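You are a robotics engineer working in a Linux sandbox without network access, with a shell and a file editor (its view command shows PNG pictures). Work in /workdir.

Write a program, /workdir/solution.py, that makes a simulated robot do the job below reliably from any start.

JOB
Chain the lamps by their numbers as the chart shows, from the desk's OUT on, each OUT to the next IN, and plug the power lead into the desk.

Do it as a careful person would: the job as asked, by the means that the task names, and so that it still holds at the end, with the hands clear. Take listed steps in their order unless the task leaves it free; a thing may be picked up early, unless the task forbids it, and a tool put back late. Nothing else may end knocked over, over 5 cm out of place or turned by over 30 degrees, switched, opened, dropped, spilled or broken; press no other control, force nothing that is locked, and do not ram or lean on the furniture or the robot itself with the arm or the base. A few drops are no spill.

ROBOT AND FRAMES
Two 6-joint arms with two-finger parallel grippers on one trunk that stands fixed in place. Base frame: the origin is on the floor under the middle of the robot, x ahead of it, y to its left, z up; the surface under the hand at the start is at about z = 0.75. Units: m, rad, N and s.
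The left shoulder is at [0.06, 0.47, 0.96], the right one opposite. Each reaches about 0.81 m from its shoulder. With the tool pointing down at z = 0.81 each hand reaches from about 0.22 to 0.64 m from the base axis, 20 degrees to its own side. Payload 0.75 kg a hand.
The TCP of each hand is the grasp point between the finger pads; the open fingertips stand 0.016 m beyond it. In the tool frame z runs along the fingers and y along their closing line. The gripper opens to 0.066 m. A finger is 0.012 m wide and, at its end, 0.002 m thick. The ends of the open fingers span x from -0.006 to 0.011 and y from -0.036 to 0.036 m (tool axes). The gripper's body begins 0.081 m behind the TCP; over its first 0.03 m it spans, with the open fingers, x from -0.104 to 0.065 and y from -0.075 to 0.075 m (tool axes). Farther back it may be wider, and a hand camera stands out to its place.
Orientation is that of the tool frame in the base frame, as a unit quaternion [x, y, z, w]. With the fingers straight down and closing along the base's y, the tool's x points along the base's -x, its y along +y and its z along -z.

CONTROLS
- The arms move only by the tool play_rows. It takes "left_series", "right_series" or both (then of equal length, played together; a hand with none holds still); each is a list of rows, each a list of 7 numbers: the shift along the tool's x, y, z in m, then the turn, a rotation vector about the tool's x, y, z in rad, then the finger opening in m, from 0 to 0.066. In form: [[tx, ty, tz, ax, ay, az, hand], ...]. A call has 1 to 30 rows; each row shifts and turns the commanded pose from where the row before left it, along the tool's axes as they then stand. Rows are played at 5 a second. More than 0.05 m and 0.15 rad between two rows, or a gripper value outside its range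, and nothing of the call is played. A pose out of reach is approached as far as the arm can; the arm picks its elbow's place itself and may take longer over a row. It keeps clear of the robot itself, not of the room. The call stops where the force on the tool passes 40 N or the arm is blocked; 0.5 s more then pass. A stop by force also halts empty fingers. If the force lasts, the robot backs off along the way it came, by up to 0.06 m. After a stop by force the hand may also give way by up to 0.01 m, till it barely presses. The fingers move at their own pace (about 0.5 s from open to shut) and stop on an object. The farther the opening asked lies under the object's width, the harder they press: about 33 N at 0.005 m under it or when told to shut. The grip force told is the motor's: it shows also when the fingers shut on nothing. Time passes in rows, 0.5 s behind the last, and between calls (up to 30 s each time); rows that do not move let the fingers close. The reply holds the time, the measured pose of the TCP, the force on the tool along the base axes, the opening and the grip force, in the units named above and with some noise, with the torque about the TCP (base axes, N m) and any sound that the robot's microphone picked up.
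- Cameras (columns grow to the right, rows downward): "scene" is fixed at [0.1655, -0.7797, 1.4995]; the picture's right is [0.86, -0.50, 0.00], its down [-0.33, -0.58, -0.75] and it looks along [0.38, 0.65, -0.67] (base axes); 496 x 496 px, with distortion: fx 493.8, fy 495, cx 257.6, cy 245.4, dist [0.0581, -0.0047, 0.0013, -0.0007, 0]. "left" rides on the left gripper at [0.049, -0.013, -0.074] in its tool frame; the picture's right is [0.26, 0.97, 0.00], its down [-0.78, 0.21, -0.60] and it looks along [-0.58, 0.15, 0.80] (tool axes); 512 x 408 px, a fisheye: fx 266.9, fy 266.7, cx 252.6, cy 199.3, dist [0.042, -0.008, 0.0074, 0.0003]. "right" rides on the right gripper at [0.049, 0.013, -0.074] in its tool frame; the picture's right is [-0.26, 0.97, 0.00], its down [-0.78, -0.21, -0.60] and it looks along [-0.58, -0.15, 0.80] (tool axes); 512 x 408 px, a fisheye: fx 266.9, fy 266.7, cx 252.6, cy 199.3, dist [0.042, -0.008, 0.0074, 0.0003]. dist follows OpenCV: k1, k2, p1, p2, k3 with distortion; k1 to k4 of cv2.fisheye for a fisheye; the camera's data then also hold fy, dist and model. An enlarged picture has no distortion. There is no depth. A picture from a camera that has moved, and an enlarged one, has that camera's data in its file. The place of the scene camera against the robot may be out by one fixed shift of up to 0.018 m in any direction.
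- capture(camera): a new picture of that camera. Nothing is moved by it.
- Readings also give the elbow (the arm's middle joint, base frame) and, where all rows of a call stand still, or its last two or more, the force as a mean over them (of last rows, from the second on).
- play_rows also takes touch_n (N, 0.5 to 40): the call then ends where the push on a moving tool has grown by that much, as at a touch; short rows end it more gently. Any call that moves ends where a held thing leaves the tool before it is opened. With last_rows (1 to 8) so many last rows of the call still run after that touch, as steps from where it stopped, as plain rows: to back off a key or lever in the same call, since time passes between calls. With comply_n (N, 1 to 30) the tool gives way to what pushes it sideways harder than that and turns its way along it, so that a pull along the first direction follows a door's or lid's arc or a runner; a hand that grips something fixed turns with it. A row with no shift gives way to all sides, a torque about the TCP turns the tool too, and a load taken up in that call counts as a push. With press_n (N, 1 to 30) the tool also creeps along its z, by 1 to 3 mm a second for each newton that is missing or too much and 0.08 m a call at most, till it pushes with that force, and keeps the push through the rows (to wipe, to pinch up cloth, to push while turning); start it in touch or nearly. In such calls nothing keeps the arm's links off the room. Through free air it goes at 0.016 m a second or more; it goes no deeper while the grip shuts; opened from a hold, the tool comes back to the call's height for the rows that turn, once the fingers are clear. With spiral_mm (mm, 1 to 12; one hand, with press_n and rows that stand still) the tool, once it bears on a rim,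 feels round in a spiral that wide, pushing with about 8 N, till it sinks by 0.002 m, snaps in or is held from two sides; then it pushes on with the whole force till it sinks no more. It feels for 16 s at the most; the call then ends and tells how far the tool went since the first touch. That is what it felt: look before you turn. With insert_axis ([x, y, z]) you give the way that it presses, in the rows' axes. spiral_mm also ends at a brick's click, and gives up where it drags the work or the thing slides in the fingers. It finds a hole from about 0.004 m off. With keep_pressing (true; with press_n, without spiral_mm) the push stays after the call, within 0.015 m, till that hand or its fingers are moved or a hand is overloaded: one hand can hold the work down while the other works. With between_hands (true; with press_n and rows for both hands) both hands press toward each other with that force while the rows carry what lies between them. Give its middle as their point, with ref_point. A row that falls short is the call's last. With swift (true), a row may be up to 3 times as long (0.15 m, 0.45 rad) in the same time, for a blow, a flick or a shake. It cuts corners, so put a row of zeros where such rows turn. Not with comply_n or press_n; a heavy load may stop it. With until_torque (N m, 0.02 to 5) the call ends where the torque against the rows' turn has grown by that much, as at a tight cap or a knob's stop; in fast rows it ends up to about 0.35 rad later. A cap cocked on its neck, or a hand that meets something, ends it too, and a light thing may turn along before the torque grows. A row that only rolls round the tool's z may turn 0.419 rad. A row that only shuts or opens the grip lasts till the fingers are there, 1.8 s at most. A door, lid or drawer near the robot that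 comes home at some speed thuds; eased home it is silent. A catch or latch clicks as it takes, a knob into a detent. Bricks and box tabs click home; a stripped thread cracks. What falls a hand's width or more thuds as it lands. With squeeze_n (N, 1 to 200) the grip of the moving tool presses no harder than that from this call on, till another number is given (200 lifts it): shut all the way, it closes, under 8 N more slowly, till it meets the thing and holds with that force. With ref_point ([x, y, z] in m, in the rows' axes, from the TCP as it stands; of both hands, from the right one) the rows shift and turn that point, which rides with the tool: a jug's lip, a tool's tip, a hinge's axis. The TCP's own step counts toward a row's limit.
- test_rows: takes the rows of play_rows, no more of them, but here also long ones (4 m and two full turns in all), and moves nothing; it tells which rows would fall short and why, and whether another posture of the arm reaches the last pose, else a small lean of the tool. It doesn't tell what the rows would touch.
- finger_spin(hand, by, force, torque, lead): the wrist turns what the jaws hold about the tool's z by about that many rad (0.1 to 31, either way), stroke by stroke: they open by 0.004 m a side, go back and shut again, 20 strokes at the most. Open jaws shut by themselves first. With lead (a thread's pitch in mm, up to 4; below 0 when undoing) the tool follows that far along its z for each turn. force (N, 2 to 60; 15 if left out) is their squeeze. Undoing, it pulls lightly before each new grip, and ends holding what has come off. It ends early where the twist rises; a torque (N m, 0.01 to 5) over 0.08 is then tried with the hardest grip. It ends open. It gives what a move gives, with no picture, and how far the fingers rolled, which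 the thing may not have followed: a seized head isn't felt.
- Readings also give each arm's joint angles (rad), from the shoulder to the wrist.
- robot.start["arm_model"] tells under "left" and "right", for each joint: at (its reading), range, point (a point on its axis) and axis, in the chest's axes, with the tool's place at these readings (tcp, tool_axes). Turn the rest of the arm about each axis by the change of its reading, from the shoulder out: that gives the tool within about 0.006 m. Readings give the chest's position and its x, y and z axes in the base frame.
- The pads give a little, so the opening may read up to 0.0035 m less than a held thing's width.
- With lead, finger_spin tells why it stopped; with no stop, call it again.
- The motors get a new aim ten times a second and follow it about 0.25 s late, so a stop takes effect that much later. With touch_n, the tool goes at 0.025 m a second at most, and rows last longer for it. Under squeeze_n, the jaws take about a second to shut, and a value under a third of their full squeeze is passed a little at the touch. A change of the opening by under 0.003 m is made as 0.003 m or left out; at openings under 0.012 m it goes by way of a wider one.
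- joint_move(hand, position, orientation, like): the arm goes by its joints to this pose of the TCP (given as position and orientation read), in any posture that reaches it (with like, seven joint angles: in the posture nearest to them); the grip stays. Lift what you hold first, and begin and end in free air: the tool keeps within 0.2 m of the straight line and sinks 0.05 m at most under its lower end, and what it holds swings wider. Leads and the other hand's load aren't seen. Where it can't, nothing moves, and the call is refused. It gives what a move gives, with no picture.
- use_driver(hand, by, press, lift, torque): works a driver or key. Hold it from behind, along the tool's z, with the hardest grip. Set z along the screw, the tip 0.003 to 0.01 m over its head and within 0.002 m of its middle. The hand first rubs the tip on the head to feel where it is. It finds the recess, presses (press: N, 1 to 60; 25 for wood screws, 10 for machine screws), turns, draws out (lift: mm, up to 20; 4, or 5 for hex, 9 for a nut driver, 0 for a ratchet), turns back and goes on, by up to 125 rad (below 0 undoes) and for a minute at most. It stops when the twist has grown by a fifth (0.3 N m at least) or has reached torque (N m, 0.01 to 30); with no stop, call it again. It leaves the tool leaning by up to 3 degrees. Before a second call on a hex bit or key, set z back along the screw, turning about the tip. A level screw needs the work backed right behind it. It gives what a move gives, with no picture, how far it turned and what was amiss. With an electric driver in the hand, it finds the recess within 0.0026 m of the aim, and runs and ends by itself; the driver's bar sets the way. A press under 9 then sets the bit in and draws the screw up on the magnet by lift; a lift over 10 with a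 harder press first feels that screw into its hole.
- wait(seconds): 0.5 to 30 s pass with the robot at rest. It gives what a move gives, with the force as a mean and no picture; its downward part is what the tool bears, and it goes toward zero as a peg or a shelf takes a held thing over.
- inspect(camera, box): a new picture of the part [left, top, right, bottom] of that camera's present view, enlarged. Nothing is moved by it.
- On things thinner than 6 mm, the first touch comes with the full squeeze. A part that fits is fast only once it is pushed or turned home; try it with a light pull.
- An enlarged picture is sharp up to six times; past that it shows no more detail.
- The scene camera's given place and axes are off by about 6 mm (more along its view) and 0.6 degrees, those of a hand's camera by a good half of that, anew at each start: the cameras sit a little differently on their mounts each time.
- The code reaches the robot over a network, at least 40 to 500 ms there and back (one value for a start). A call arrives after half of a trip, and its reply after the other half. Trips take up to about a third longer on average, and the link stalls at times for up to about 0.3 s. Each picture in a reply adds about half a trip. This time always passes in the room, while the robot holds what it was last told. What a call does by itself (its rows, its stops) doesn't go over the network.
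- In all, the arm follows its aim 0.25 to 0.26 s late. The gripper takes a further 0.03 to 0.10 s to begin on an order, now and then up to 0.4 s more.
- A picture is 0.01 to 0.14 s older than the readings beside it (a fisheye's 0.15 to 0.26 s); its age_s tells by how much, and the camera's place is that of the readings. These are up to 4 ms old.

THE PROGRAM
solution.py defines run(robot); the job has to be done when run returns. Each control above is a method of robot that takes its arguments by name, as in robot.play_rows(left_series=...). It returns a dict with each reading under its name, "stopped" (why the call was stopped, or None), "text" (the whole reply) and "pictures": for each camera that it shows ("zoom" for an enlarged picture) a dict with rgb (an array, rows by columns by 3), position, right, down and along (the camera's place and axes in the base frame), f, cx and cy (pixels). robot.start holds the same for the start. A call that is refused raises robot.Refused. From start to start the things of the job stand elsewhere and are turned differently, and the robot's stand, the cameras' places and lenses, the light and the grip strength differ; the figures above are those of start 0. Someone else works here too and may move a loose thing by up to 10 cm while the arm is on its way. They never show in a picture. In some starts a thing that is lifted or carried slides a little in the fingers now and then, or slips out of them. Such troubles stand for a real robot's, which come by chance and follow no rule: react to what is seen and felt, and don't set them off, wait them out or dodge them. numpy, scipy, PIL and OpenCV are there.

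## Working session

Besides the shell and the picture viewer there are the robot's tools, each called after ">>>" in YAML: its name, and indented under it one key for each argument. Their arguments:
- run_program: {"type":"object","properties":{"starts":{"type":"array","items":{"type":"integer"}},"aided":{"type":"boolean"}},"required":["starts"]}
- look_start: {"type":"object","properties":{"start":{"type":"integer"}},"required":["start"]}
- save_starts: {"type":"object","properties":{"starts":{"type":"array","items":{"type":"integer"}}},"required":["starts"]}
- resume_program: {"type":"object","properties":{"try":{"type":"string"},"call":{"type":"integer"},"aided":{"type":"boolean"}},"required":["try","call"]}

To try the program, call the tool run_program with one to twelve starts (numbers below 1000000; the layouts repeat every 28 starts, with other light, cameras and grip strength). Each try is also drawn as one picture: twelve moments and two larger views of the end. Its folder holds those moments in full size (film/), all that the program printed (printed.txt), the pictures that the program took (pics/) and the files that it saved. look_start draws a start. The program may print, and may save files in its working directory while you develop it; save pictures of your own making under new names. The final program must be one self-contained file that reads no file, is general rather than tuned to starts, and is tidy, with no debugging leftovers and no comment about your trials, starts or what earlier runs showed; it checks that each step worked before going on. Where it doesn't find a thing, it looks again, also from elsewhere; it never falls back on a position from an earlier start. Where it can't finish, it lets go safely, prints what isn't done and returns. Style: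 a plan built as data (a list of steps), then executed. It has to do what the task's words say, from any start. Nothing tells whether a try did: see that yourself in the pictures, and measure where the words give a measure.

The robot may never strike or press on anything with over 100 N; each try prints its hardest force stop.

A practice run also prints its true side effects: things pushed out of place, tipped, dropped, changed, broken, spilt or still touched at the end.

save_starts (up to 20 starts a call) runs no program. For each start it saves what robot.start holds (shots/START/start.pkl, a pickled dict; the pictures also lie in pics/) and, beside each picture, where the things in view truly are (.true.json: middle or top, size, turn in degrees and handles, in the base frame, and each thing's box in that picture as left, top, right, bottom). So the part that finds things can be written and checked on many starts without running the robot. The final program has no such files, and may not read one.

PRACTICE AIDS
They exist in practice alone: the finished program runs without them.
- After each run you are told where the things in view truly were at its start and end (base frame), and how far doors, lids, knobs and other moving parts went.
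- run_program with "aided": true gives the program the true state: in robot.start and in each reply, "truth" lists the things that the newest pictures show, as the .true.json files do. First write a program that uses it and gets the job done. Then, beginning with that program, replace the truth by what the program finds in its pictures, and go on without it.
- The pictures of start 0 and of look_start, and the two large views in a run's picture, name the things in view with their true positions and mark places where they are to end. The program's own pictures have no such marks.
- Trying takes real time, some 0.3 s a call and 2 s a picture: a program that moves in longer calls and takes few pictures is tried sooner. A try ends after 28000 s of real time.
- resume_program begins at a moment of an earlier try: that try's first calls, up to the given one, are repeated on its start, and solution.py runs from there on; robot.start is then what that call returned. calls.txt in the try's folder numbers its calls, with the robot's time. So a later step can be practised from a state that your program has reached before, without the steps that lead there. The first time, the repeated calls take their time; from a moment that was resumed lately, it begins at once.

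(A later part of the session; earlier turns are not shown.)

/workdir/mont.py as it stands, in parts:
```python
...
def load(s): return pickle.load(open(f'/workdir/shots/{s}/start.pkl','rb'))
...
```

View /workdir/v/scene0.png

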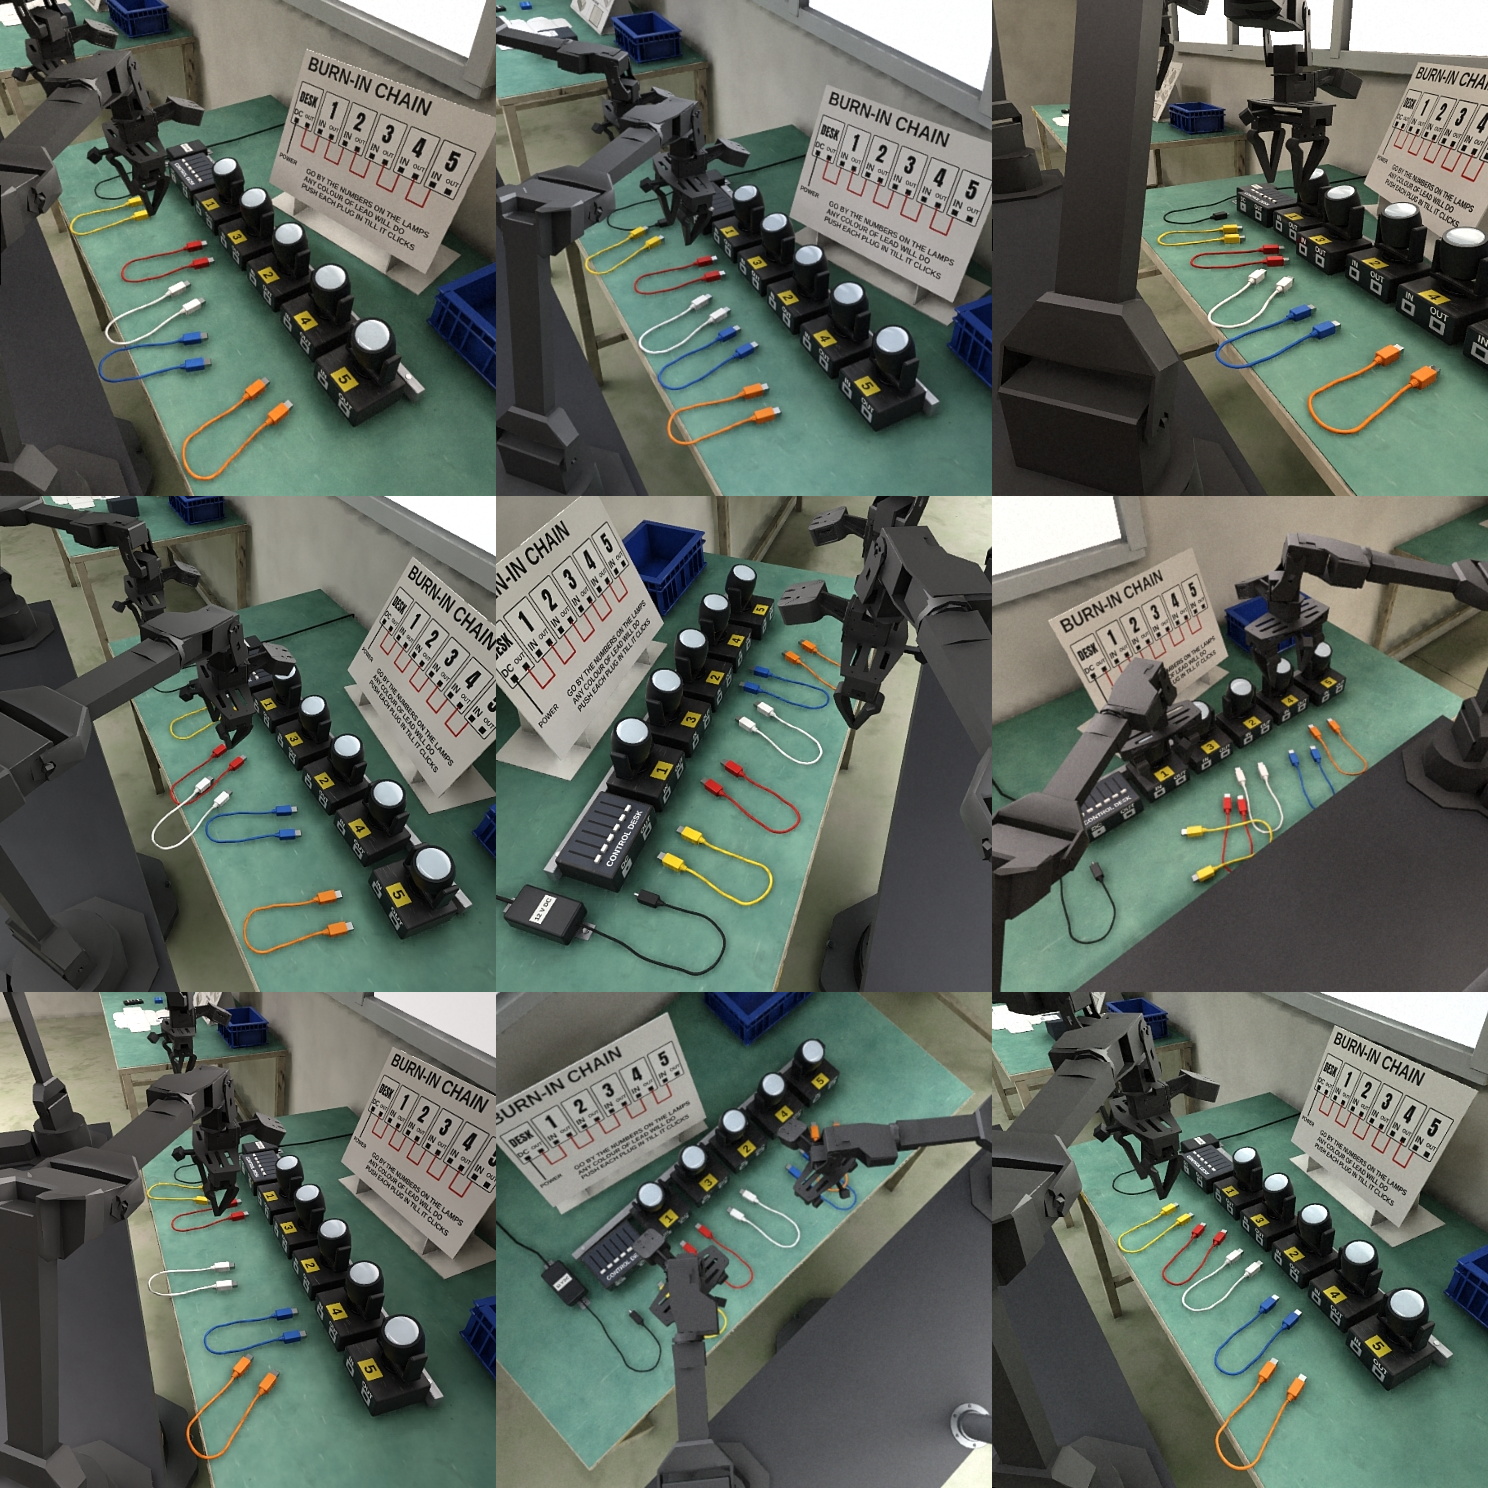

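View /workdir/v/s0.png

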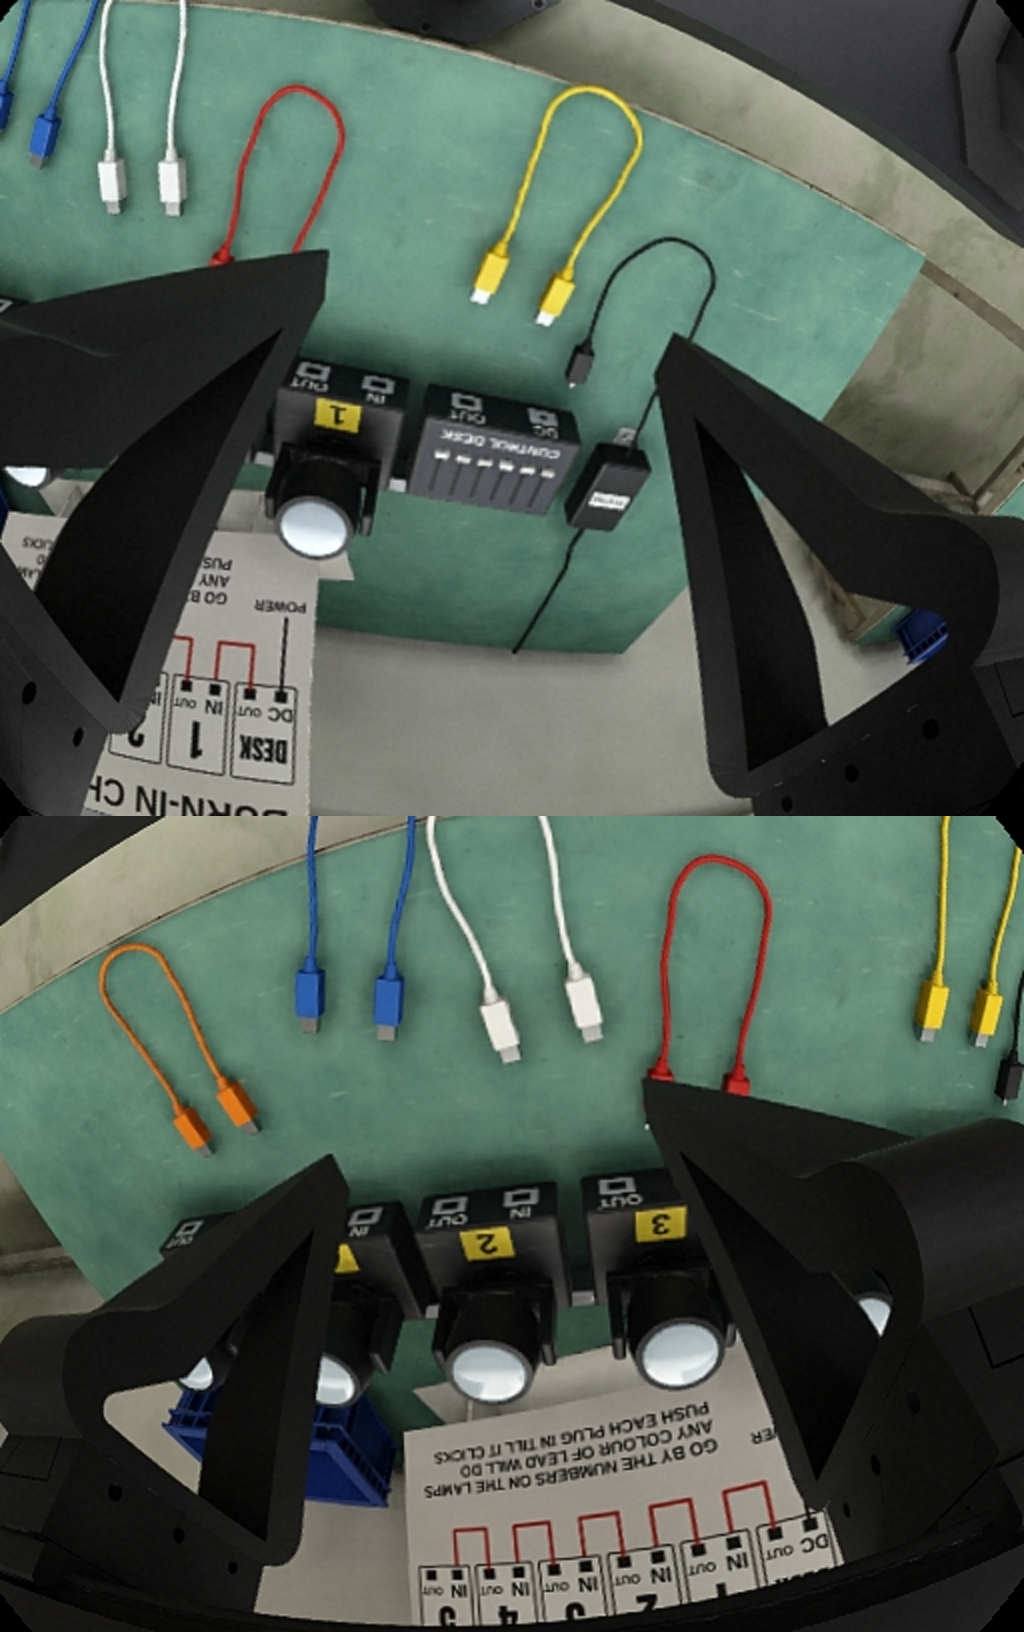

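View /workdir/v/scene9.png

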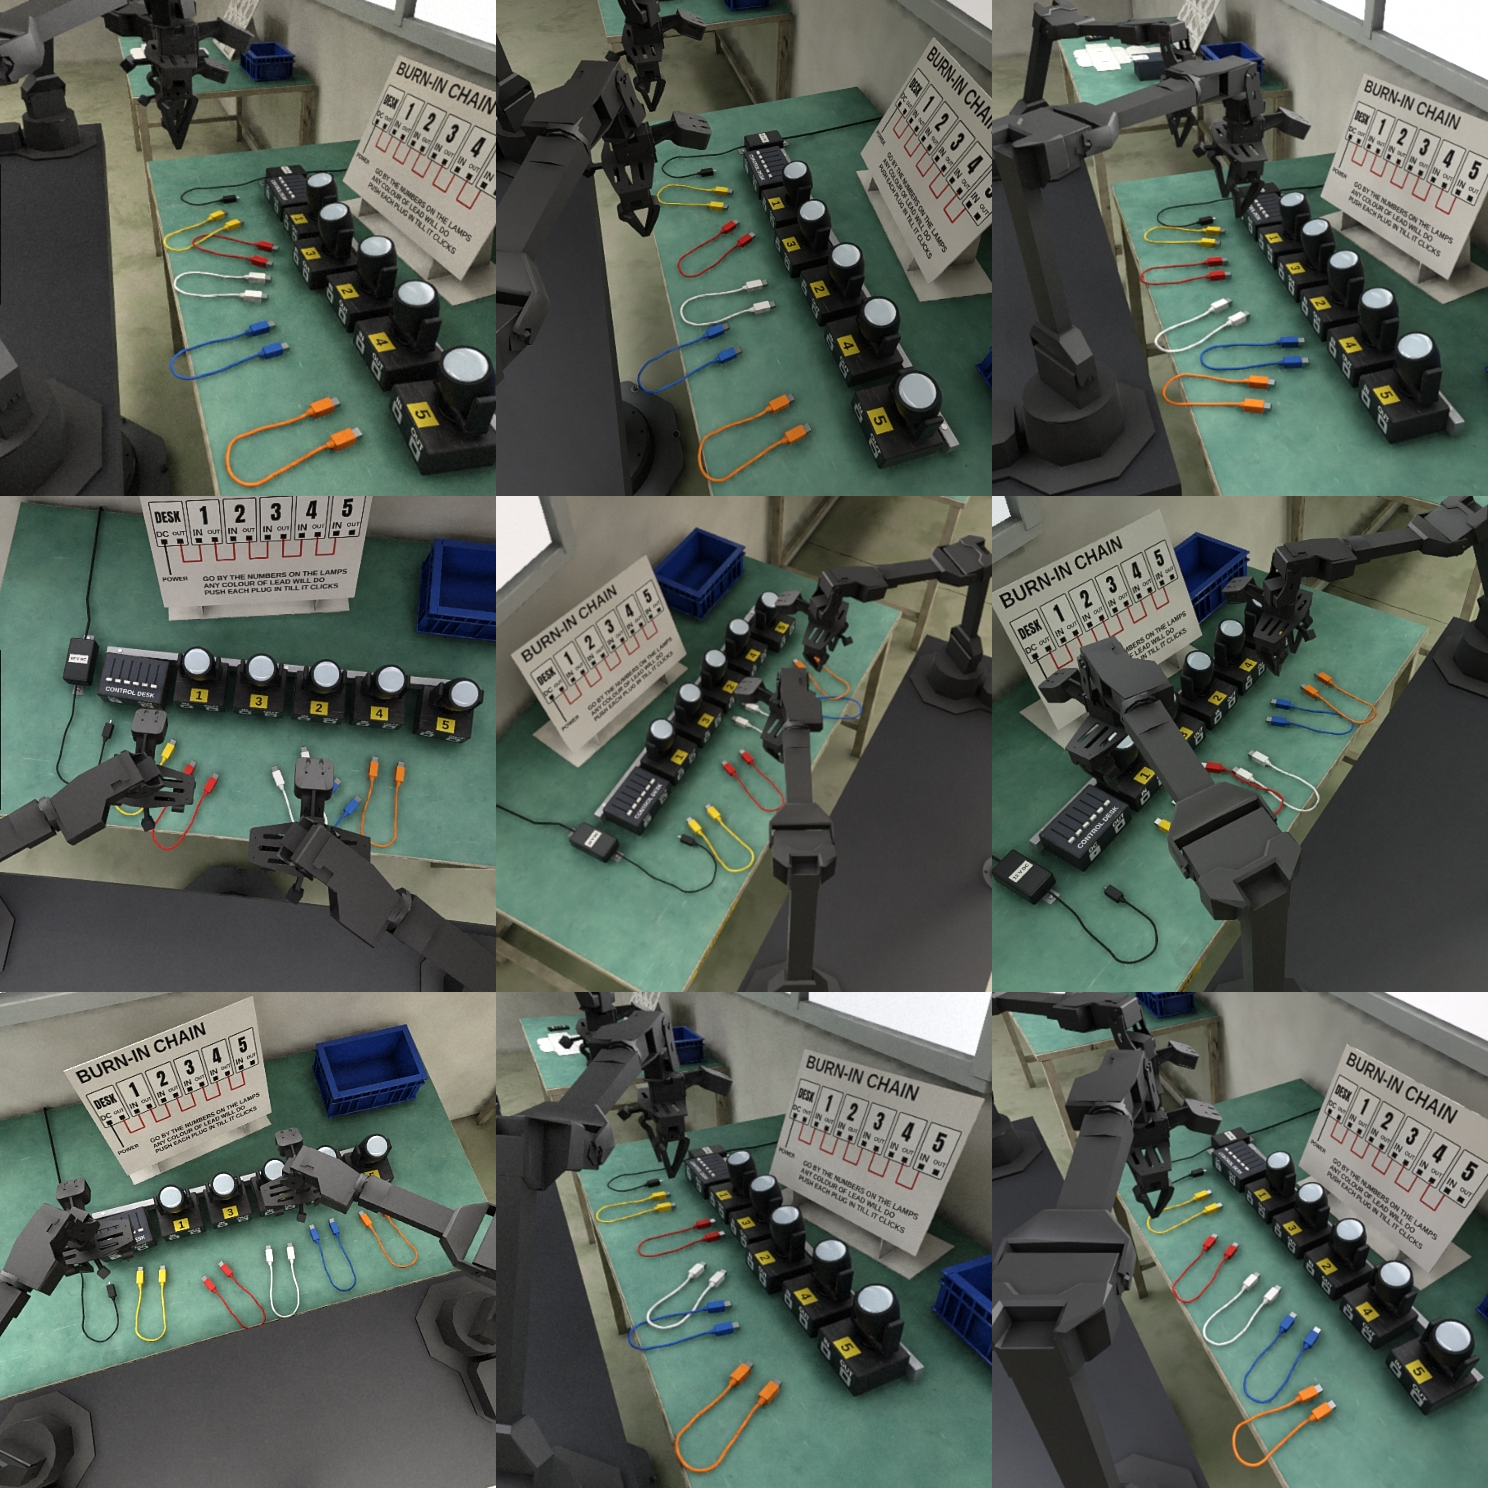

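View /workdir/v/scene18.png

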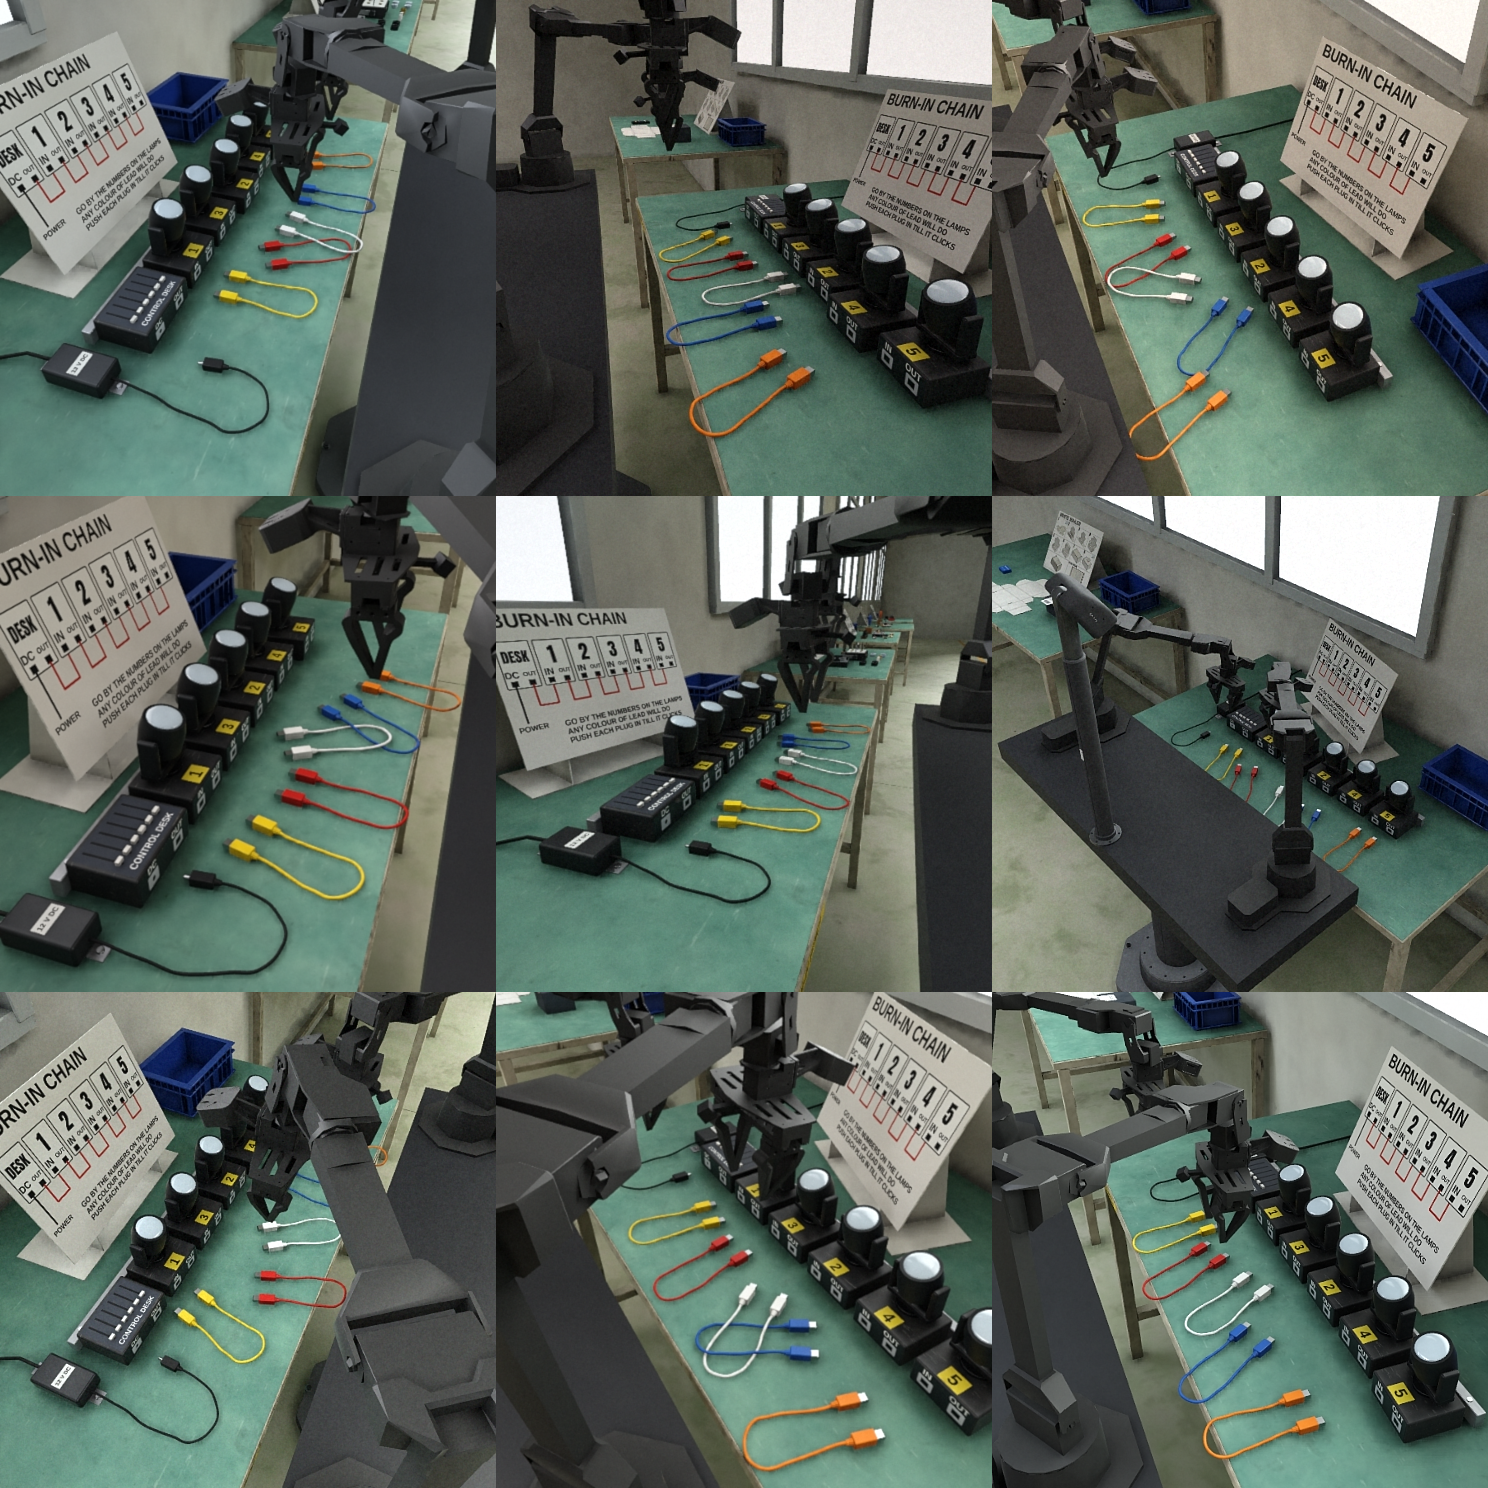

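```bash
cd /workdir; python3 -c "
import json,glob
names=set()
for s in range(28):
    T={}
    for c in ['scene','left','right']:
        for t in json.load(open(f'shots/{s}/pics/000_{c}.true.json'))['things']:
            names.add(t['name'])
            T[(t['name'],tuple(t.get('centre',[])))]=t
    print(s,' '.join(f\"{k[0][:3]}({k[1][0]:.2f},{k[1][1]:.2f},{k[1][2]:.3f}|{t['yaw']+90:.0f})\" for k,t in sorted(T.items(),key=lambda a:-a[0][1][1]) if 'plug' in k[0]))
    print('    ',[t['corners'][-1] for k,t in T.items() if 'power' in k[0]])
print(names)
"
python3 -c "
import pickle
for s in range(28):
    d=pickle.load(open(f'/workdir/shots/{s}/start.pkl','rb'))
    print(s,d['left_position'],d['right_position'],d['chest position'],[(round(d['pictures'][c]['f'],1),d['pictures'][c]['rgb'].shape[:2]) for c in ['scene','left','right']], d['pictures']['scene']['position'])
"
```

```text
0 yel(0.40,0.20,0.757|-6) yel(0.40,0.14,0.757|-6) red(0.46,-0.02,0.757|-11) red(0.45,-0.07,0.757|-11) whi(0.38,-0.11,0.757|7) whi(0.38,-0.17,0.757|7) blu(0.35,-0.24,0.757|-20) blu(0.33,-0.29,0.757|-20) ora(0.40,-0.38,0.757|11) ora(0.41,-0.44,0.757|11)
     [[0.535, 0.325, 0.768]]
1 yel(0.42,0.20,0.757|18) yel(0.44,0.15,0.757|19) red(0.51,0.03,0.757|-8) red(0.50,-0.03,0.757|-8) whi(0.44,-0.09,0.757|16) whi(0.46,-0.14,0.757|16) blu(0.45,-0.20,0.757|9) blu(0.46,-0.25,0.757|9) ora(0.43,-0.35,0.757|-8) ora(0.42,-0.41,0.757|-8)
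     [[0.386, 0.321, 0.752]]
2 yel(0.48,0.20,0.757|-22) yel(0.46,0.14,0.757|-22) red(0.50,0.06,0.757|-22) red(0.48,0.01,0.757|-22) whi(0.42,-0.03,0.757|31) whi(0.45,-0.08,0.757|31) blu(0.42,-0.17,0.757|5) blu(0.43,-0.23,0.757|5) ora(0.47,-0.32,0.757|9) ora(0.47,-0.37,0.757|9)
     [[0.585, 0.375, 0.768]]
3 yel(0.49,0.06,0.757|9) yel(0.50,0.01,0.757|9) red(0.43,-0.10,0.757|21) red(0.45,-0.15,0.757|21) whi(0.35,-0.17,0.758|25) whi(0.38,-0.23,0.757|25) blu(0.48,-0.32,0.757|-21) blu(0.46,-0.37,0.757|-21) ora(0.47,-0.51,0.757|-14) ora(0.45,-0.56,0.757|-14)
     [[0.363, 0.227, 0.752]]
4 yel(0.50,0.24,0.757|-9) yel(0.49,0.18,0.757|-9) red(0.49,0.07,0.757|-20) red(0.47,0.02,0.757|-20) whi(0.49,-0.09,0.757|-23) whi(0.47,-0.14,0.757|-23) blu(0.52,-0.20,0.757|-4) blu(0.51,-0.25,0.757|-4) ora(0.46,-0.32,0.757|-27) ora(0.43,-0.37,0.757|-27)
     [[0.585, 0.375, 0.768]]
5 yel(0.24,0.07,0.758|78) yel(0.34,0.03,0.758|57) red(0.35,-0.08,0.757|-37) red(0.32,-0.10,0.757|-29) whi(0.39,-0.15,0.757|-23) whi(0.37,-0.20,0.757|-23) blu(0.35,-0.28,0.757|-26) blu(0.33,-0.34,0.757|-26) ora(0.38,-0.39,0.757|-15) ora(0.37,-0.44,0.757|-15)
     [[0.279, 0.303, 0.752]]
6 yel(0.40,0.29,0.757|-28) yel(0.37,0.24,0.757|-28) red(0.44,0.21,0.757|2) red(0.45,0.15,0.757|2) whi(0.36,-0.01,0.757|-10) whi(0.35,-0.07,0.757|-10) blu(0.45,-0.18,0.757|-5) blu(0.44,-0.23,0.757|-5) ora(0.33,-0.26,0.757|37) ora(0.37,-0.31,0.757|37)
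     [[0.535, 0.425, 0.768]]
7 yel(0.47,0.27,0.757|-2) yel(0.46,0.21,0.757|-2) red(0.50,0.16,0.757|6) red(0.51,0.11,0.757|6) whi(0.48,0.02,0.757|13) whi(0.50,-0.03,0.757|13) blu(0.46,-0.16,0.757|5) blu(0.47,-0.21,0.757|5) ora(0.50,-0.28,0.757|-38) ora(0.47,-0.32,0.757|-38)
     [[0.368, 0.436, 0.752]]
8 yel(0.44,0.12,0.757|14) yel(0.46,0.06,0.757|14) red(0.47,0.01,0.757|31) red(0.50,-0.04,0.757|31) whi(0.49,-0.11,0.757|16) whi(0.51,-0.16,0.757|16) blu(0.48,-0.26,0.757|16) blu(0.50,-0.31,0.757|16) ora(0.40,-0.38,0.757|23) ora(0.42,-0.43,0.757|23)
     [[0.585, 0.325, 0.768]]
9 yel(0.42,0.13,0.757|24) yel(0.45,0.08,0.758|23) red(0.50,-0.03,0.757|-39) red(0.47,-0.08,0.757|-40) whi(0.45,-0.13,0.757|-23) whi(0.43,-0.18,0.757|-23) blu(0.42,-0.26,0.757|7) blu(0.43,-0.32,0.757|7) ora(0.46,-0.44,0.757|9) ora(0.47,-0.50,0.757|9)
     [[0.367, 0.278, 0.752]]
10 yel(0.48,0.27,0.757|-28) yel(0.46,0.22,0.757|-28) red(0.46,0.15,0.757|25) red(0.49,0.10,0.757|25) whi(0.47,-0.03,0.757|-2) whi(0.47,-0.09,0.757|-2) blu(0.37,-0.11,0.757|9) blu(0.38,-0.17,0.757|9) ora(0.44,-0.28,0.757|9) ora(0.44,-0.33,0.757|9)
     [[0.368, 0.444, 0.752]]
11 yel(0.43,0.14,0.757|-28) yel(0.41,0.09,0.757|-28) red(0.40,0.01,0.757|-10) red(0.39,-0.04,0.757|-10) whi(0.36,-0.14,0.757|21) whi(0.38,-0.20,0.757|21) blu(0.45,-0.30,0.757|-15) blu(0.44,-0.35,0.757|-15) ora(0.37,-0.38,0.757|-27) ora(0.34,-0.43,0.757|-27)
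     [[0.334, 0.293, 0.752]]
12 yel(0.48,0.21,0.757|-19) yel(0.46,0.15,0.757|-19) red(0.42,0.11,0.757|-23) red(0.40,0.05,0.757|-23) whi(0.43,-0.08,0.757|26) whi(0.47,-0.14,0.757|16) blu(0.41,-0.20,0.758|-35) blu(0.38,-0.25,0.757|-35) ora(0.47,-0.29,0.757|-5) ora(0.46,-0.34,0.757|-5)
     [[0.377, 0.376, 0.752]]
13 yel(0.46,0.18,0.757|-22) yel(0.44,0.12,0.757|-22) red(0.47,-0.00,0.757|-24) red(0.45,-0.06,0.757|-24) whi(0.51,-0.15,0.757|-1) whi(0.51,-0.20,0.757|-1) blu(0.39,-0.24,0.757|22) blu(0.41,-0.29,0.758|33) ora(0.46,-0.40,0.757|-26) ora(0.45,-0.45,0.757|-27)
     [[0.585, 0.325, 0.768]]
14 yel(0.44,0.20,0.757|0) yel(0.44,0.15,0.757|0) red(0.43,0.09,0.757|21) red(0.45,0.04,0.757|21) whi(0.38,0.02,0.757|-4) whi(0.38,-0.04,0.757|-4) blu(0.40,-0.15,0.757|20) blu(0.42,-0.20,0.757|15) ora(0.39,-0.27,0.758|-14) ora(0.38,-0.33,0.757|-13)
     [[0.328, 0.445, 0.752]]
15 yel(0.39,0.23,0.757|-12) yel(0.37,0.18,0.757|-12) red(0.32,0.07,0.757|26) red(0.34,0.02,0.757|26) whi(0.35,-0.10,0.757|-9) whi(0.34,-0.15,0.757|-9) blu(0.38,-0.23,0.757|3) blu(0.38,-0.28,0.757|3) ora(0.38,-0.37,0.757|15) ora(0.39,-0.42,0.757|15)
     [[0.267, 0.38, 0.752]]
16 yel(0.41,0.28,0.757|-4) yel(0.40,0.23,0.757|-4) red(0.47,0.12,0.757|0) red(0.47,0.06,0.757|0) whi(0.39,-0.03,0.757|34) whi(0.42,-0.07,0.757|35) blu(0.39,-0.15,0.758|-11) blu(0.39,-0.21,0.757|-9) ora(0.37,-0.30,0.757|27) ora(0.40,-0.35,0.757|27)
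     [[0.313, 0.428, 0.752]]
17 yel(0.47,0.17,0.757|1) yel(0.47,0.11,0.757|1) red(0.41,0.01,0.757|31) red(0.44,-0.03,0.757|31) whi(0.44,-0.13,0.757|21) whi(0.46,-0.18,0.757|21) blu(0.45,-0.26,0.757|24) blu(0.47,-0.31,0.757|25) ora(0.40,-0.40,0.757|-4) ora(0.41,-0.43,0.757|1)
     [[0.381, 0.329, 0.752]]
18 yel(0.44,0.15,0.757|3) yel(0.44,0.10,0.757|3) red(0.38,0.04,0.757|30) red(0.41,-0.01,0.757|31) whi(0.39,-0.07,0.758|-7) whi(0.38,-0.13,0.757|-11) blu(0.38,-0.19,0.757|3) blu(0.39,-0.25,0.757|3) ora(0.39,-0.36,0.757|23) ora(0.41,-0.41,0.757|23)
     [[0.317, 0.379, 0.752]]
19 yel(0.43,0.15,0.757|28) yel(0.46,0.10,0.757|28) red(0.46,0.01,0.757|4) red(0.47,-0.05,0.757|4) whi(0.51,-0.12,0.757|3) whi(0.51,-0.17,0.757|3) blu(0.43,-0.21,0.757|4) blu(0.44,-0.27,0.757|4) ora(0.41,-0.36,0.757|23) ora(0.43,-0.41,0.757|23)
     [[0.585, 0.325, 0.768]]
20 yel(0.41,0.13,0.757|-20) yel(0.40,0.08,0.757|-20) red(0.40,0.00,0.757|14) red(0.41,-0.05,0.757|16) whi(0.40,-0.14,0.758|-38) whi(0.36,-0.18,0.757|-35) blu(0.43,-0.23,0.757|36) blu(0.46,-0.28,0.757|36) ora(0.32,-0.38,0.757|19) ora(0.34,-0.43,0.757|20)
     [[0.535, 0.325, 0.768]]
21 yel(0.43,0.08,0.757|-14) yel(0.42,0.03,0.757|-14) red(0.40,-0.04,0.757|-5) red(0.39,-0.10,0.757|-5) whi(0.41,-0.15,0.757|31) whi(0.44,-0.20,0.757|31) blu(0.40,-0.29,0.758|-31) blu(0.37,-0.34,0.757|-31) ora(0.35,-0.39,0.757|-10) ora(0.34,-0.45,0.757|-10)
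     [[0.43, 0.273, 0.752]]
22 yel(0.48,0.07,0.757|14) yel(0.49,0.01,0.757|14) red(0.46,-0.10,0.757|-20) red(0.44,-0.15,0.757|-20) whi(0.46,-0.24,0.757|-6) whi(0.45,-0.29,0.757|-6) blu(0.49,-0.35,0.757|14) blu(0.50,-0.40,0.757|14) ora(0.44,-0.50,0.757|20) ora(0.46,-0.55,0.757|20)
     [[0.373, 0.223, 0.752]]
23 yel(0.36,0.16,0.757|23) yel(0.38,0.11,0.757|23) red(0.32,0.04,0.757|37) red(0.36,-0.00,0.757|37) whi(0.35,-0.13,0.757|25) whi(0.37,-0.18,0.757|25) blu(0.34,-0.24,0.757|22) blu(0.36,-0.29,0.757|22) ora(0.39,-0.42,0.757|3) ora(0.39,-0.47,0.757|3)
     [[0.267, 0.337, 0.752]]
24 yel(0.46,0.23,0.757|-14) yel(0.45,0.18,0.757|-14) red(0.33,0.13,0.757|20) red(0.35,0.08,0.757|20) whi(0.37,0.01,0.757|35) whi(0.40,-0.04,0.757|35) blu(0.43,-0.18,0.757|-4) blu(0.43,-0.23,0.757|-4) ora(0.34,-0.29,0.757|31) ora(0.37,-0.34,0.757|31)
     [[0.336, 0.423, 0.752]]
25 yel(0.44,0.06,0.757|-10) yel(0.43,0.00,0.757|-10) red(0.41,-0.06,0.757|10) red(0.42,-0.11,0.757|10) whi(0.39,-0.20,0.758|32) whi(0.42,-0.24,0.758|33) blu(0.43,-0.30,0.758|-33) blu(0.40,-0.35,0.758|-35) ora(0.41,-0.45,0.757|-18) ora(0.39,-0.50,0.757|-18)
     [[0.336, 0.273, 0.752]]
26 yel(0.45,0.11,0.757|5) yel(0.45,0.05,0.757|5) red(0.41,-0.00,0.757|23) red(0.43,-0.05,0.757|23) whi(0.46,-0.13,0.757|25) whi(0.48,-0.18,0.757|25) blu(0.40,-0.26,0.757|27) blu(0.42,-0.31,0.757|27) ora(0.43,-0.43,0.757|-3) ora(0.43,-0.48,0.757|-3)
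     [[0.585, 0.275, 0.768]]
27 yel(0.42,0.19,0.757|-18) yel(0.41,0.14,0.757|-18) red(0.42,0.04,0.757|-5) red(0.41,-0.02,0.757|-5) whi(0.31,-0.06,0.757|37) whi(0.34,-0.11,0.757|37) blu(0.38,-0.18,0.757|26) blu(0.41,-0.23,0.757|26) ora(0.39,-0.34,0.757|22) ora(0.41,-0.39,0.757|22)
     [[0.43, 0.379, 0.752]]
{'red plug', 'red lead', 'yellow plug', 'power lead', 'blue lead', 'white plug', 'orange lead', 'orange plug', 'white lead', 'blue plug', 'yellow lead'}
0 [0.274, 0.0903, 1.0656] [0.3247, -0.1372, 1.0202] [-0.0002, 0.0001, 0.96] [(493.8, (496, 496)), (266.9, (408, 512)), (266.9, (408, 512))] [ 0.1655 -0.7797  1.4995]
1 [0.3885, 0.1504, 0.9803] [0.3713, -0.1897, 1.0226] [0.0001, -0.0001, 0.9601] [(676.0, (496, 496)), (266.9, (408, 512)), (266.9, (408, 512))] [ 0.0416 -1.0621  1.6539]
2 [0.3076, 0.1746, 1.0846] [0.3857, -0.1571, 0.9804] [0.0002, 0.0001, 0.96] [(484.0, (496, 496)), (266.9, (408, 512)), (266.9, (408, 512))] [ 0.0407 -0.7121  1.1644]
3 [0.3478, 0.0535, 0.9998] [0.3778, -0.2685, 1.0097] [-0.0001, 0.0001, 0.96] [(435.4, (496, 496)), (266.9, (408, 512)), (266.9, (408, 512))] [ 0.2005 -0.7432  1.5371]
4 [0.2647, 0.1172, 1.0707] [0.2727, -0.0938, 1.0675] [0.0002, 0.0, 0.9599] [(530.4, (496, 496)), (266.9, (408, 512)), (266.9, (408, 512))] [0.2417 0.5979 1.5312]
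5 [0.3488, 0.0441, 0.979] [0.3006, -0.1864, 1.1094] [0.0001, -0.0, 0.96] [(460.4, (496, 496)), (266.9, (408, 512)), (266.9, (408, 512))] [-0.1582  0.2664  1.6127]
6 [0.3607, 0.2887, 1.0712] [0.3395, -0.0934, 1.0052] [0.0001, 0.0001, 0.9601] [(454.4, (496, 496)), (266.9, (408, 512)), (266.9, (408, 512))] [ 0.2298 -0.7075  1.4691]
7 [0.3472, 0.2313, 1.0613] [0.3397, -0.0938, 1.0003] [-0.0001, 0.0, 0.9599] [(562.3, (496, 496)), (266.9, (408, 512)), (266.9, (408, 512))] [0.1743 0.2773 2.0845]
8 [0.3337, 0.1153, 1.0431] [0.3066, -0.1748, 1.0693] [-0.0, -0.0002, 0.96] [(455.5, (496, 496)), (266.9, (408, 512)), (266.9, (408, 512))] [ 0.1339 -0.7125  1.4578]
9 [0.3382, 0.1004, 0.9801] [0.3085, -0.172, 1.0964] [0.0002, -0.0002, 0.96] [(501.9, (496, 496)), (266.9, (408, 512)), (266.9, (408, 512))] [ 0.2428 -0.8867  1.3669]
10 [0.3422, 0.2403, 1.0663] [0.2798, -0.0689, 1.0613] [-0.0001, -0.0, 0.96] [(452.5, (496, 496)), (266.9, (408, 512)), (266.9, (408, 512))] [ 0.2877 -0.5812  1.5386]
11 [0.3428, 0.0812, 1.0363] [0.3514, -0.2892, 1.0638] [-0.0001, -0.0, 0.9599] [(676.0, (496, 496)), (266.9, (408, 512)), (266.9, (408, 512))] [ 0.0809 -1.194   1.5594]
12 [0.3311, 0.1233, 0.9812] [0.2602, -0.1254, 1.0909] [-0.0, -0.0, 0.9601] [(504.1, (496, 496)), (266.9, (408, 512)), (266.9, (408, 512))] [ 0.2307 -0.0635  1.8369]
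13 [0.2808, 0.069, 1.0683] [0.3127, -0.1646, 1.0914] [0.0, -0.0, 0.96] [(676.0, (496, 496)), (266.9, (408, 512)), (266.9, (408, 512))] [-0.0094  0.8021  2.1857]
14 [0.3834, 0.3116, 1.0784] [0.3445, -0.0754, 1.0208] [-0.0, 0.0001, 0.96] [(645.6, (496, 496)), (266.9, (408, 512)), (266.9, (408, 512))] [-0.0886  0.7327  1.7962]
15 [0.3542, 0.22, 1.0298] [0.3812, -0.1675, 0.9803] [0.0001, -0.0, 0.9601] [(415.5, (496, 496)), (266.9, (408, 512)), (266.9, (408, 512))] [ 0.0856 -0.0117  1.8106]
16 [0.3032, 0.1809, 1.081] [0.3475, -0.0605, 1.0257] [-0.0, -0.0001, 0.9601] [(482.0, (496, 496)), (266.9, (408, 512)), (266.9, (408, 512))] [ 0.1938 -0.7667  1.3868]
17 [0.3371, 0.1049, 1.0436] [0.2626, -0.1194, 1.0697] [0.0, 0.0001, 0.9599] [(458.0, (496, 496)), (266.9, (408, 512)), (266.9, (408, 512))] [ 0.1238 -0.637   1.5433]
18 [0.3295, 0.1267, 1.0105] [0.3285, -0.1285, 1.0283] [-0.0, 0.0001, 0.96] [(455.4, (496, 496)), (266.9, (408, 512)), (266.9, (408, 512))] [0.1911 0.6877 1.3789]
19 [0.3351, 0.1104, 1.0033] [0.3017, -0.1843, 1.0859] [-0.0002, 0.0, 0.96] [(458.8, (496, 496)), (266.9, (408, 512)), (266.9, (408, 512))] [ 0.2046 -0.8923  1.1899]
20 [0.2773, 0.0804, 1.0504] [0.2589, -0.1285, 1.0806] [0.0001, -0.0, 0.9599] [(653.5, (496, 496)), (266.9, (408, 512)), (266.9, (408, 512))] [ 0.1156 -1.0563  1.6871]
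21 [0.2813, 0.0653, 1.0671] [0.354, -0.2825, 1.1017] [0.0, -0.0002, 0.9599] [(629.3, (496, 496)), (266.9, (408, 512)), (266.9, (408, 512))] [0.212  0.64   1.3535]
22 [0.3487, 0.05, 0.9796] [0.384, -0.2995, 1.027] [-0.0001, 0.0, 0.96] [(404.9, (496, 496)), (266.9, (408, 512)), (266.9, (408, 512))] [0.2194 0.6293 1.1255]
23 [0.3336, 0.1121, 0.9804] [0.321, -0.1461, 1.0281] [0.0001, -0.0001, 0.9602] [(676.0, (496, 496)), (266.9, (408, 512)), (266.9, (408, 512))] [-0.8162 -1.2969  2.1936]
24 [0.3082, 0.174, 1.0986] [0.2755, -0.0837, 1.0547] [0.0001, -0.0001, 0.96] [(457.1, (496, 496)), (266.9, (408, 512)), (266.9, (408, 512))] [0.1489 0.5768 1.5681]
25 [0.3413, 0.0876, 0.9798] [0.3381, -0.2855, 1.073] [-0.0, -0.0001, 0.9599] [(528.8, (496, 496)), (266.9, (408, 512)), (266.9, (408, 512))] [ 0.06   -0.7297  1.4332]
26 [0.3427, 0.0805, 1.0036] [0.3621, -0.2644, 1.0173] [-0.0001, -0.0001, 0.96] [(676.0, (496, 496)), (266.9, (408, 512)), (266.9, (408, 512))] [ 0.0952 -1.0575  1.6251]
27 [0.3177, 0.1546, 1.0189] [0.3763, -0.1788, 1.0011] [-0.0, 0.0001, 0.96] [(517.1, (496, 496)), (266.9, (408, 512)), (266.9, (408, 512))] [0.0569 0.7344 1.2994]
```

```bash
cd /workdir; cat > solution.py <<'E'
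import numpy as np, pickle, time
from scipy.spatial.transform import Rotation as Rot
DOWN=np.diag([-1.,1,-1])
def ori(yaw,tilt):
    return Rot.from_euler('z',yaw,degrees=True).as_matrix()@Rot.from_euler('y',-tilt,degrees=True).as_matrix()@DOWN
def run(robot):
    st={'r':robot.start}
    log=[]
    def pose(h):
        r=st['r']; return np.array(r[h+'_position']),Rot.from_quat(r[h+'_orientation']).as_matrix()
    cmd={h:pose(h) for h in('left','right')}
    def go(h,p,R,g=0.066,step=0.03,**k):
        p0,R0=cmd[h]; p=np.array(p,float)
        rv=Rot.from_matrix(R0.T@R).as_rotvec()
        n=int(max(1,np.ceil(np.linalg.norm(p-p0)/step),np.ceil(np.linalg.norm(rv)/0.12)))
        rows=[];Rc=R0
        for i in range(n):
            rows.append([*(Rc.T@(p-p0)/n),*(rv/n),g]); Rc=Rc@Rot.from_rotvec(rv/n).as_matrix()
        r=robot.play_rows(**{h+'_series':[[float(v) for v in x] for x in rows]},**k); st['r']=r
        cmd[h]=(p,R)
        pm,Rm=pose(h)
        print('go',h,p,'err',np.round((pm-p)*1000,1),np.round(np.degrees(Rot.from_matrix(Rm@R.T).as_rotvec()),2),r['stopped'],r[h+'_contact_force'],list(r['pictures']),r['clock'])
        return r
    def cap(c,box=None):
        r=robot.capture(camera=c) if box is None else robot.inspect(camera=c,box=box)
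        log.append(r); print(r['text'][:600]); print({k:{a:(b if a!='rgb' else b.shape) for a,b in v.items()} for k,v in r['pictures'].items()})
    r=go('left',[0.35,0.35,1.0],ori(0,0))
    print(r['text'])
    go('right',[0.40,-0.15,0.90],ori(0,0))
    for i in range(3): go('right',[0.40,-0.15,0.90],ori(0,0))
    cap('right')
    go('right',[0.45,-0.15,0.83],ori(0,25))
    cap('right')
    cap('right',[156,100,356,260])
    go('right',[0.36,-0.14,0.81],ori(0,0))
    cap('right')
    cap('right',[156,100,356,260])
    go('right',[0.40,-0.15,0.90],ori(0,0))
    go('right',[0.35,-0.35,1.0],ori(0,0))
    go('left',[0.45,0.22,0.83],ori(0,20))
    cap('left')
    cap('left',[156,100,356,260])
    cap('scene')
    cap('scene',[220,200,340,320])
    cap('scene',[100,130,220,250])
    pickle.dump(log,open('log.pkl','wb'))
E
```

```text
(no output)
```

>>> run_program:
  starts: [0]
  aided: true

```text
start 0: the program ran to its end; ended at 22 s after 20 calls; force stops 0; side effects: none; picture: runs/004_start0/film.png
truly, at the start (base frame, m): yellow lead middle [0.295, 0.181, 0.753]; yellow plug middle [0.401, 0.199, 0.757], turned -96.0 degrees; yellow plug middle [0.395, 0.143, 0.757], turned -96.0 degrees; red lead middle [0.35, -0.025, 0.753]; red plug middle [0.457, -0.016, 0.757], turned -101.0 degrees; red plug middle [0.447, -0.071, 0.757], turned -101.0 degrees; white lead middle [0.276, -0.152, 0.753]; white plug middle [0.375, -0.113, 0.757], turned -83.0 degrees; white plug middle [0.382, -0.168, 0.757], turned -83.0 degrees; blue lead middle [0.244, -0.232, 0.753]; blue plug middle [0.351, -0.24, 0.757], turned -110.0 degrees; blue plug middle [0.332, -0.293, 0.757], turned -110.0 degrees; orange lead middle [0.303, -0.431, 0.753];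 orange plug middle [0.399, -0.384, 0.757], turned -79.0 degrees; orange plug middle [0.41, -0.439, 0.757], turned -79.0 degrees; power lead middle [0.402, 0.298, 0.755]
truly, at the end (base frame, m): yellow lead middle [0.295, 0.181, 0.753]; yellow plug middle [0.401, 0.199, 0.757], turned -96.0 degrees; yellow plug middle [0.395, 0.143, 0.757], turned -96.0 degrees; red lead middle [0.35, -0.025, 0.753]; red plug middle [0.457, -0.016, 0.757], turned -101.0 degrees; red plug middle [0.447, -0.071, 0.757], turned -101.0 degrees; white lead middle [0.276, -0.152, 0.753]; white plug middle [0.375, -0.113, 0.757], turned -83.0 degrees; white plug middle [0.382, -0.168, 0.757], turned -83.0 degrees; blue lead middle [0.244, -0.232, 0.753]; blue plug middle [0.351, -0.24, 0.757], turned -110.0 degrees; blue plug middle [0.332, -0.293, 0.757], turned -110.0 degrees; orange lead middle [0.303, -0.431, 0.753]; orange plug middle [0.399, -0.384, 0.757], turned -79.0 degrees; orange plug middle [0.41, -0.439, 0.757], turned -79.0 degrees; power lead middle [0.402, 0.298, 0.755]
-0.2071,  0.5975]), 'along': array([ 0.5783, -0.1503, -0.8019]), 'f': 266.9, 'cx': 252.6, 'cy': 199.3, 'fy': 266.7, 'dist': array([ 0.042 , -0.008 ,  0.0074,  0.0003]), 'model': 'fisheye', 'age_s': 0.192, 'rgb': (408, 512, 3)}}
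2.35 times; it has an f, cx and cy of its own
{'zoom': {'position': array([ 0.3131, -0.1272,  0.8866]), 'right': array([0.2559, 0.9667, 0.0034]), 'down': array([ 0.7747, -0.2072,  0.5975]), 'along': array([ 0.5783, -0.1502, -0.8019]), 'f': 626.8, 'cx': 246.2, 'cy': 307.5, 'age_s': 0.187, 'rgb': (512, 512, 3)}}
go right [ 0.4  -0.15  0.9 ] err [ -4.2  -0.6 -12.8] [-1.03  1.26  0.  ] None [1.1, 0.6, -4.3] [] 14.5
go right [ 0.35 -0.35  1.  ] err [ 0.5  3.  -1.2] [0.34 0.34 0.11] None [7.0, 3.1, 0.4] [] 16.9
go left [0.45 0.22 0.83] err [-2.6  1.1 -2. ] [-0.17  0.77  0.32] None [-4.9, 4.8, 2.1] [] 19.3
taken
{'left': {'position': array([0.3784, 0.2077, 0.8821]), 'right': array([-0.2475,  0.9649, -0.0879]), 'down': array([0.5336, 0.2115, 0.8189]), 'along': array([ 0.8086,  0.1558, -0.5673]), 'f': 266.9, 'cx': 252.6, 'cy': 199.3, 'fy': 266.7, 'dist': array([ 0.042 , -0.008 ,  0.0074,  0.0003]), 'model': 'fisheye', 'age_s': 0.194, 'rgb': (408, 512, 3)}}
2.35 times; it has an f, cx and cy of its own
{'zoom': {'position': array([0.3784, 0.2077, 0.8821]), 'right': array([-0.2475,  0.9649, -0.0881]), 'down': array([0.5335, 0.2116, 0.8189]), 'along': array([ 0.8088,  0.1557, -0.5671]), 'f': 626.8, 'cx': 246.2, 'cy': 307.5, 'age_s': 0.182, 'rgb': (512, 512, 3)}}
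taken
{'scene': {'position': array([ 0.1655, -0.7797,  1.4995]), 'right': array([ 0.8644, -0.5028,  0.    ]), 'down': array([-0.3346, -0.5753, -0.7464]), 'along': array([ 0.3753,  0.6452, -0.6655]), 'f': 493.8, 'cx': 257.6, 'cy': 245.4, 'fy': 495.0, 'dist': array([ 0.0581, -0.0047,  0.0013, -0.0007,  0.    ]), 'model': 'radial', 'age_s': 0.108, 'rgb': (496, 496, 3)}}
4.14 times; it has an f, cx and cy of its own
{'zoom': {'position': array([ 0.1655, -0.7797,  1.4995]), 'right': array([ 0.8644, -0.5028,  0.    ]), 'down': array([-0.3346, -0.5753, -0.7464]), 'along': array([ 0.3753,  0.6452, -0.6655]), 'f': 2043.1, 'cx': 155.5, 'cy': 188.0, 'age_s': 0.12, 'rgb': (496, 496, 3)}}
4.15 times; it has an f, cx and cy of its own
{'zoom': {'position': array([ 0.1655, -0.7797,  1.4995]), 'right': array([ 0.8644, -0.5028,  0.    ]), 'down': array([-0.3346, -0.5753, -0.7464]), 'along': array([ 0.3753,  0.6452, -0.6655]), 'f': 2051.4, 'cx': 651.0, 'cy': 477.0, 'age_s': 0.108, 'rgb': (496, 496, 3)}}
```

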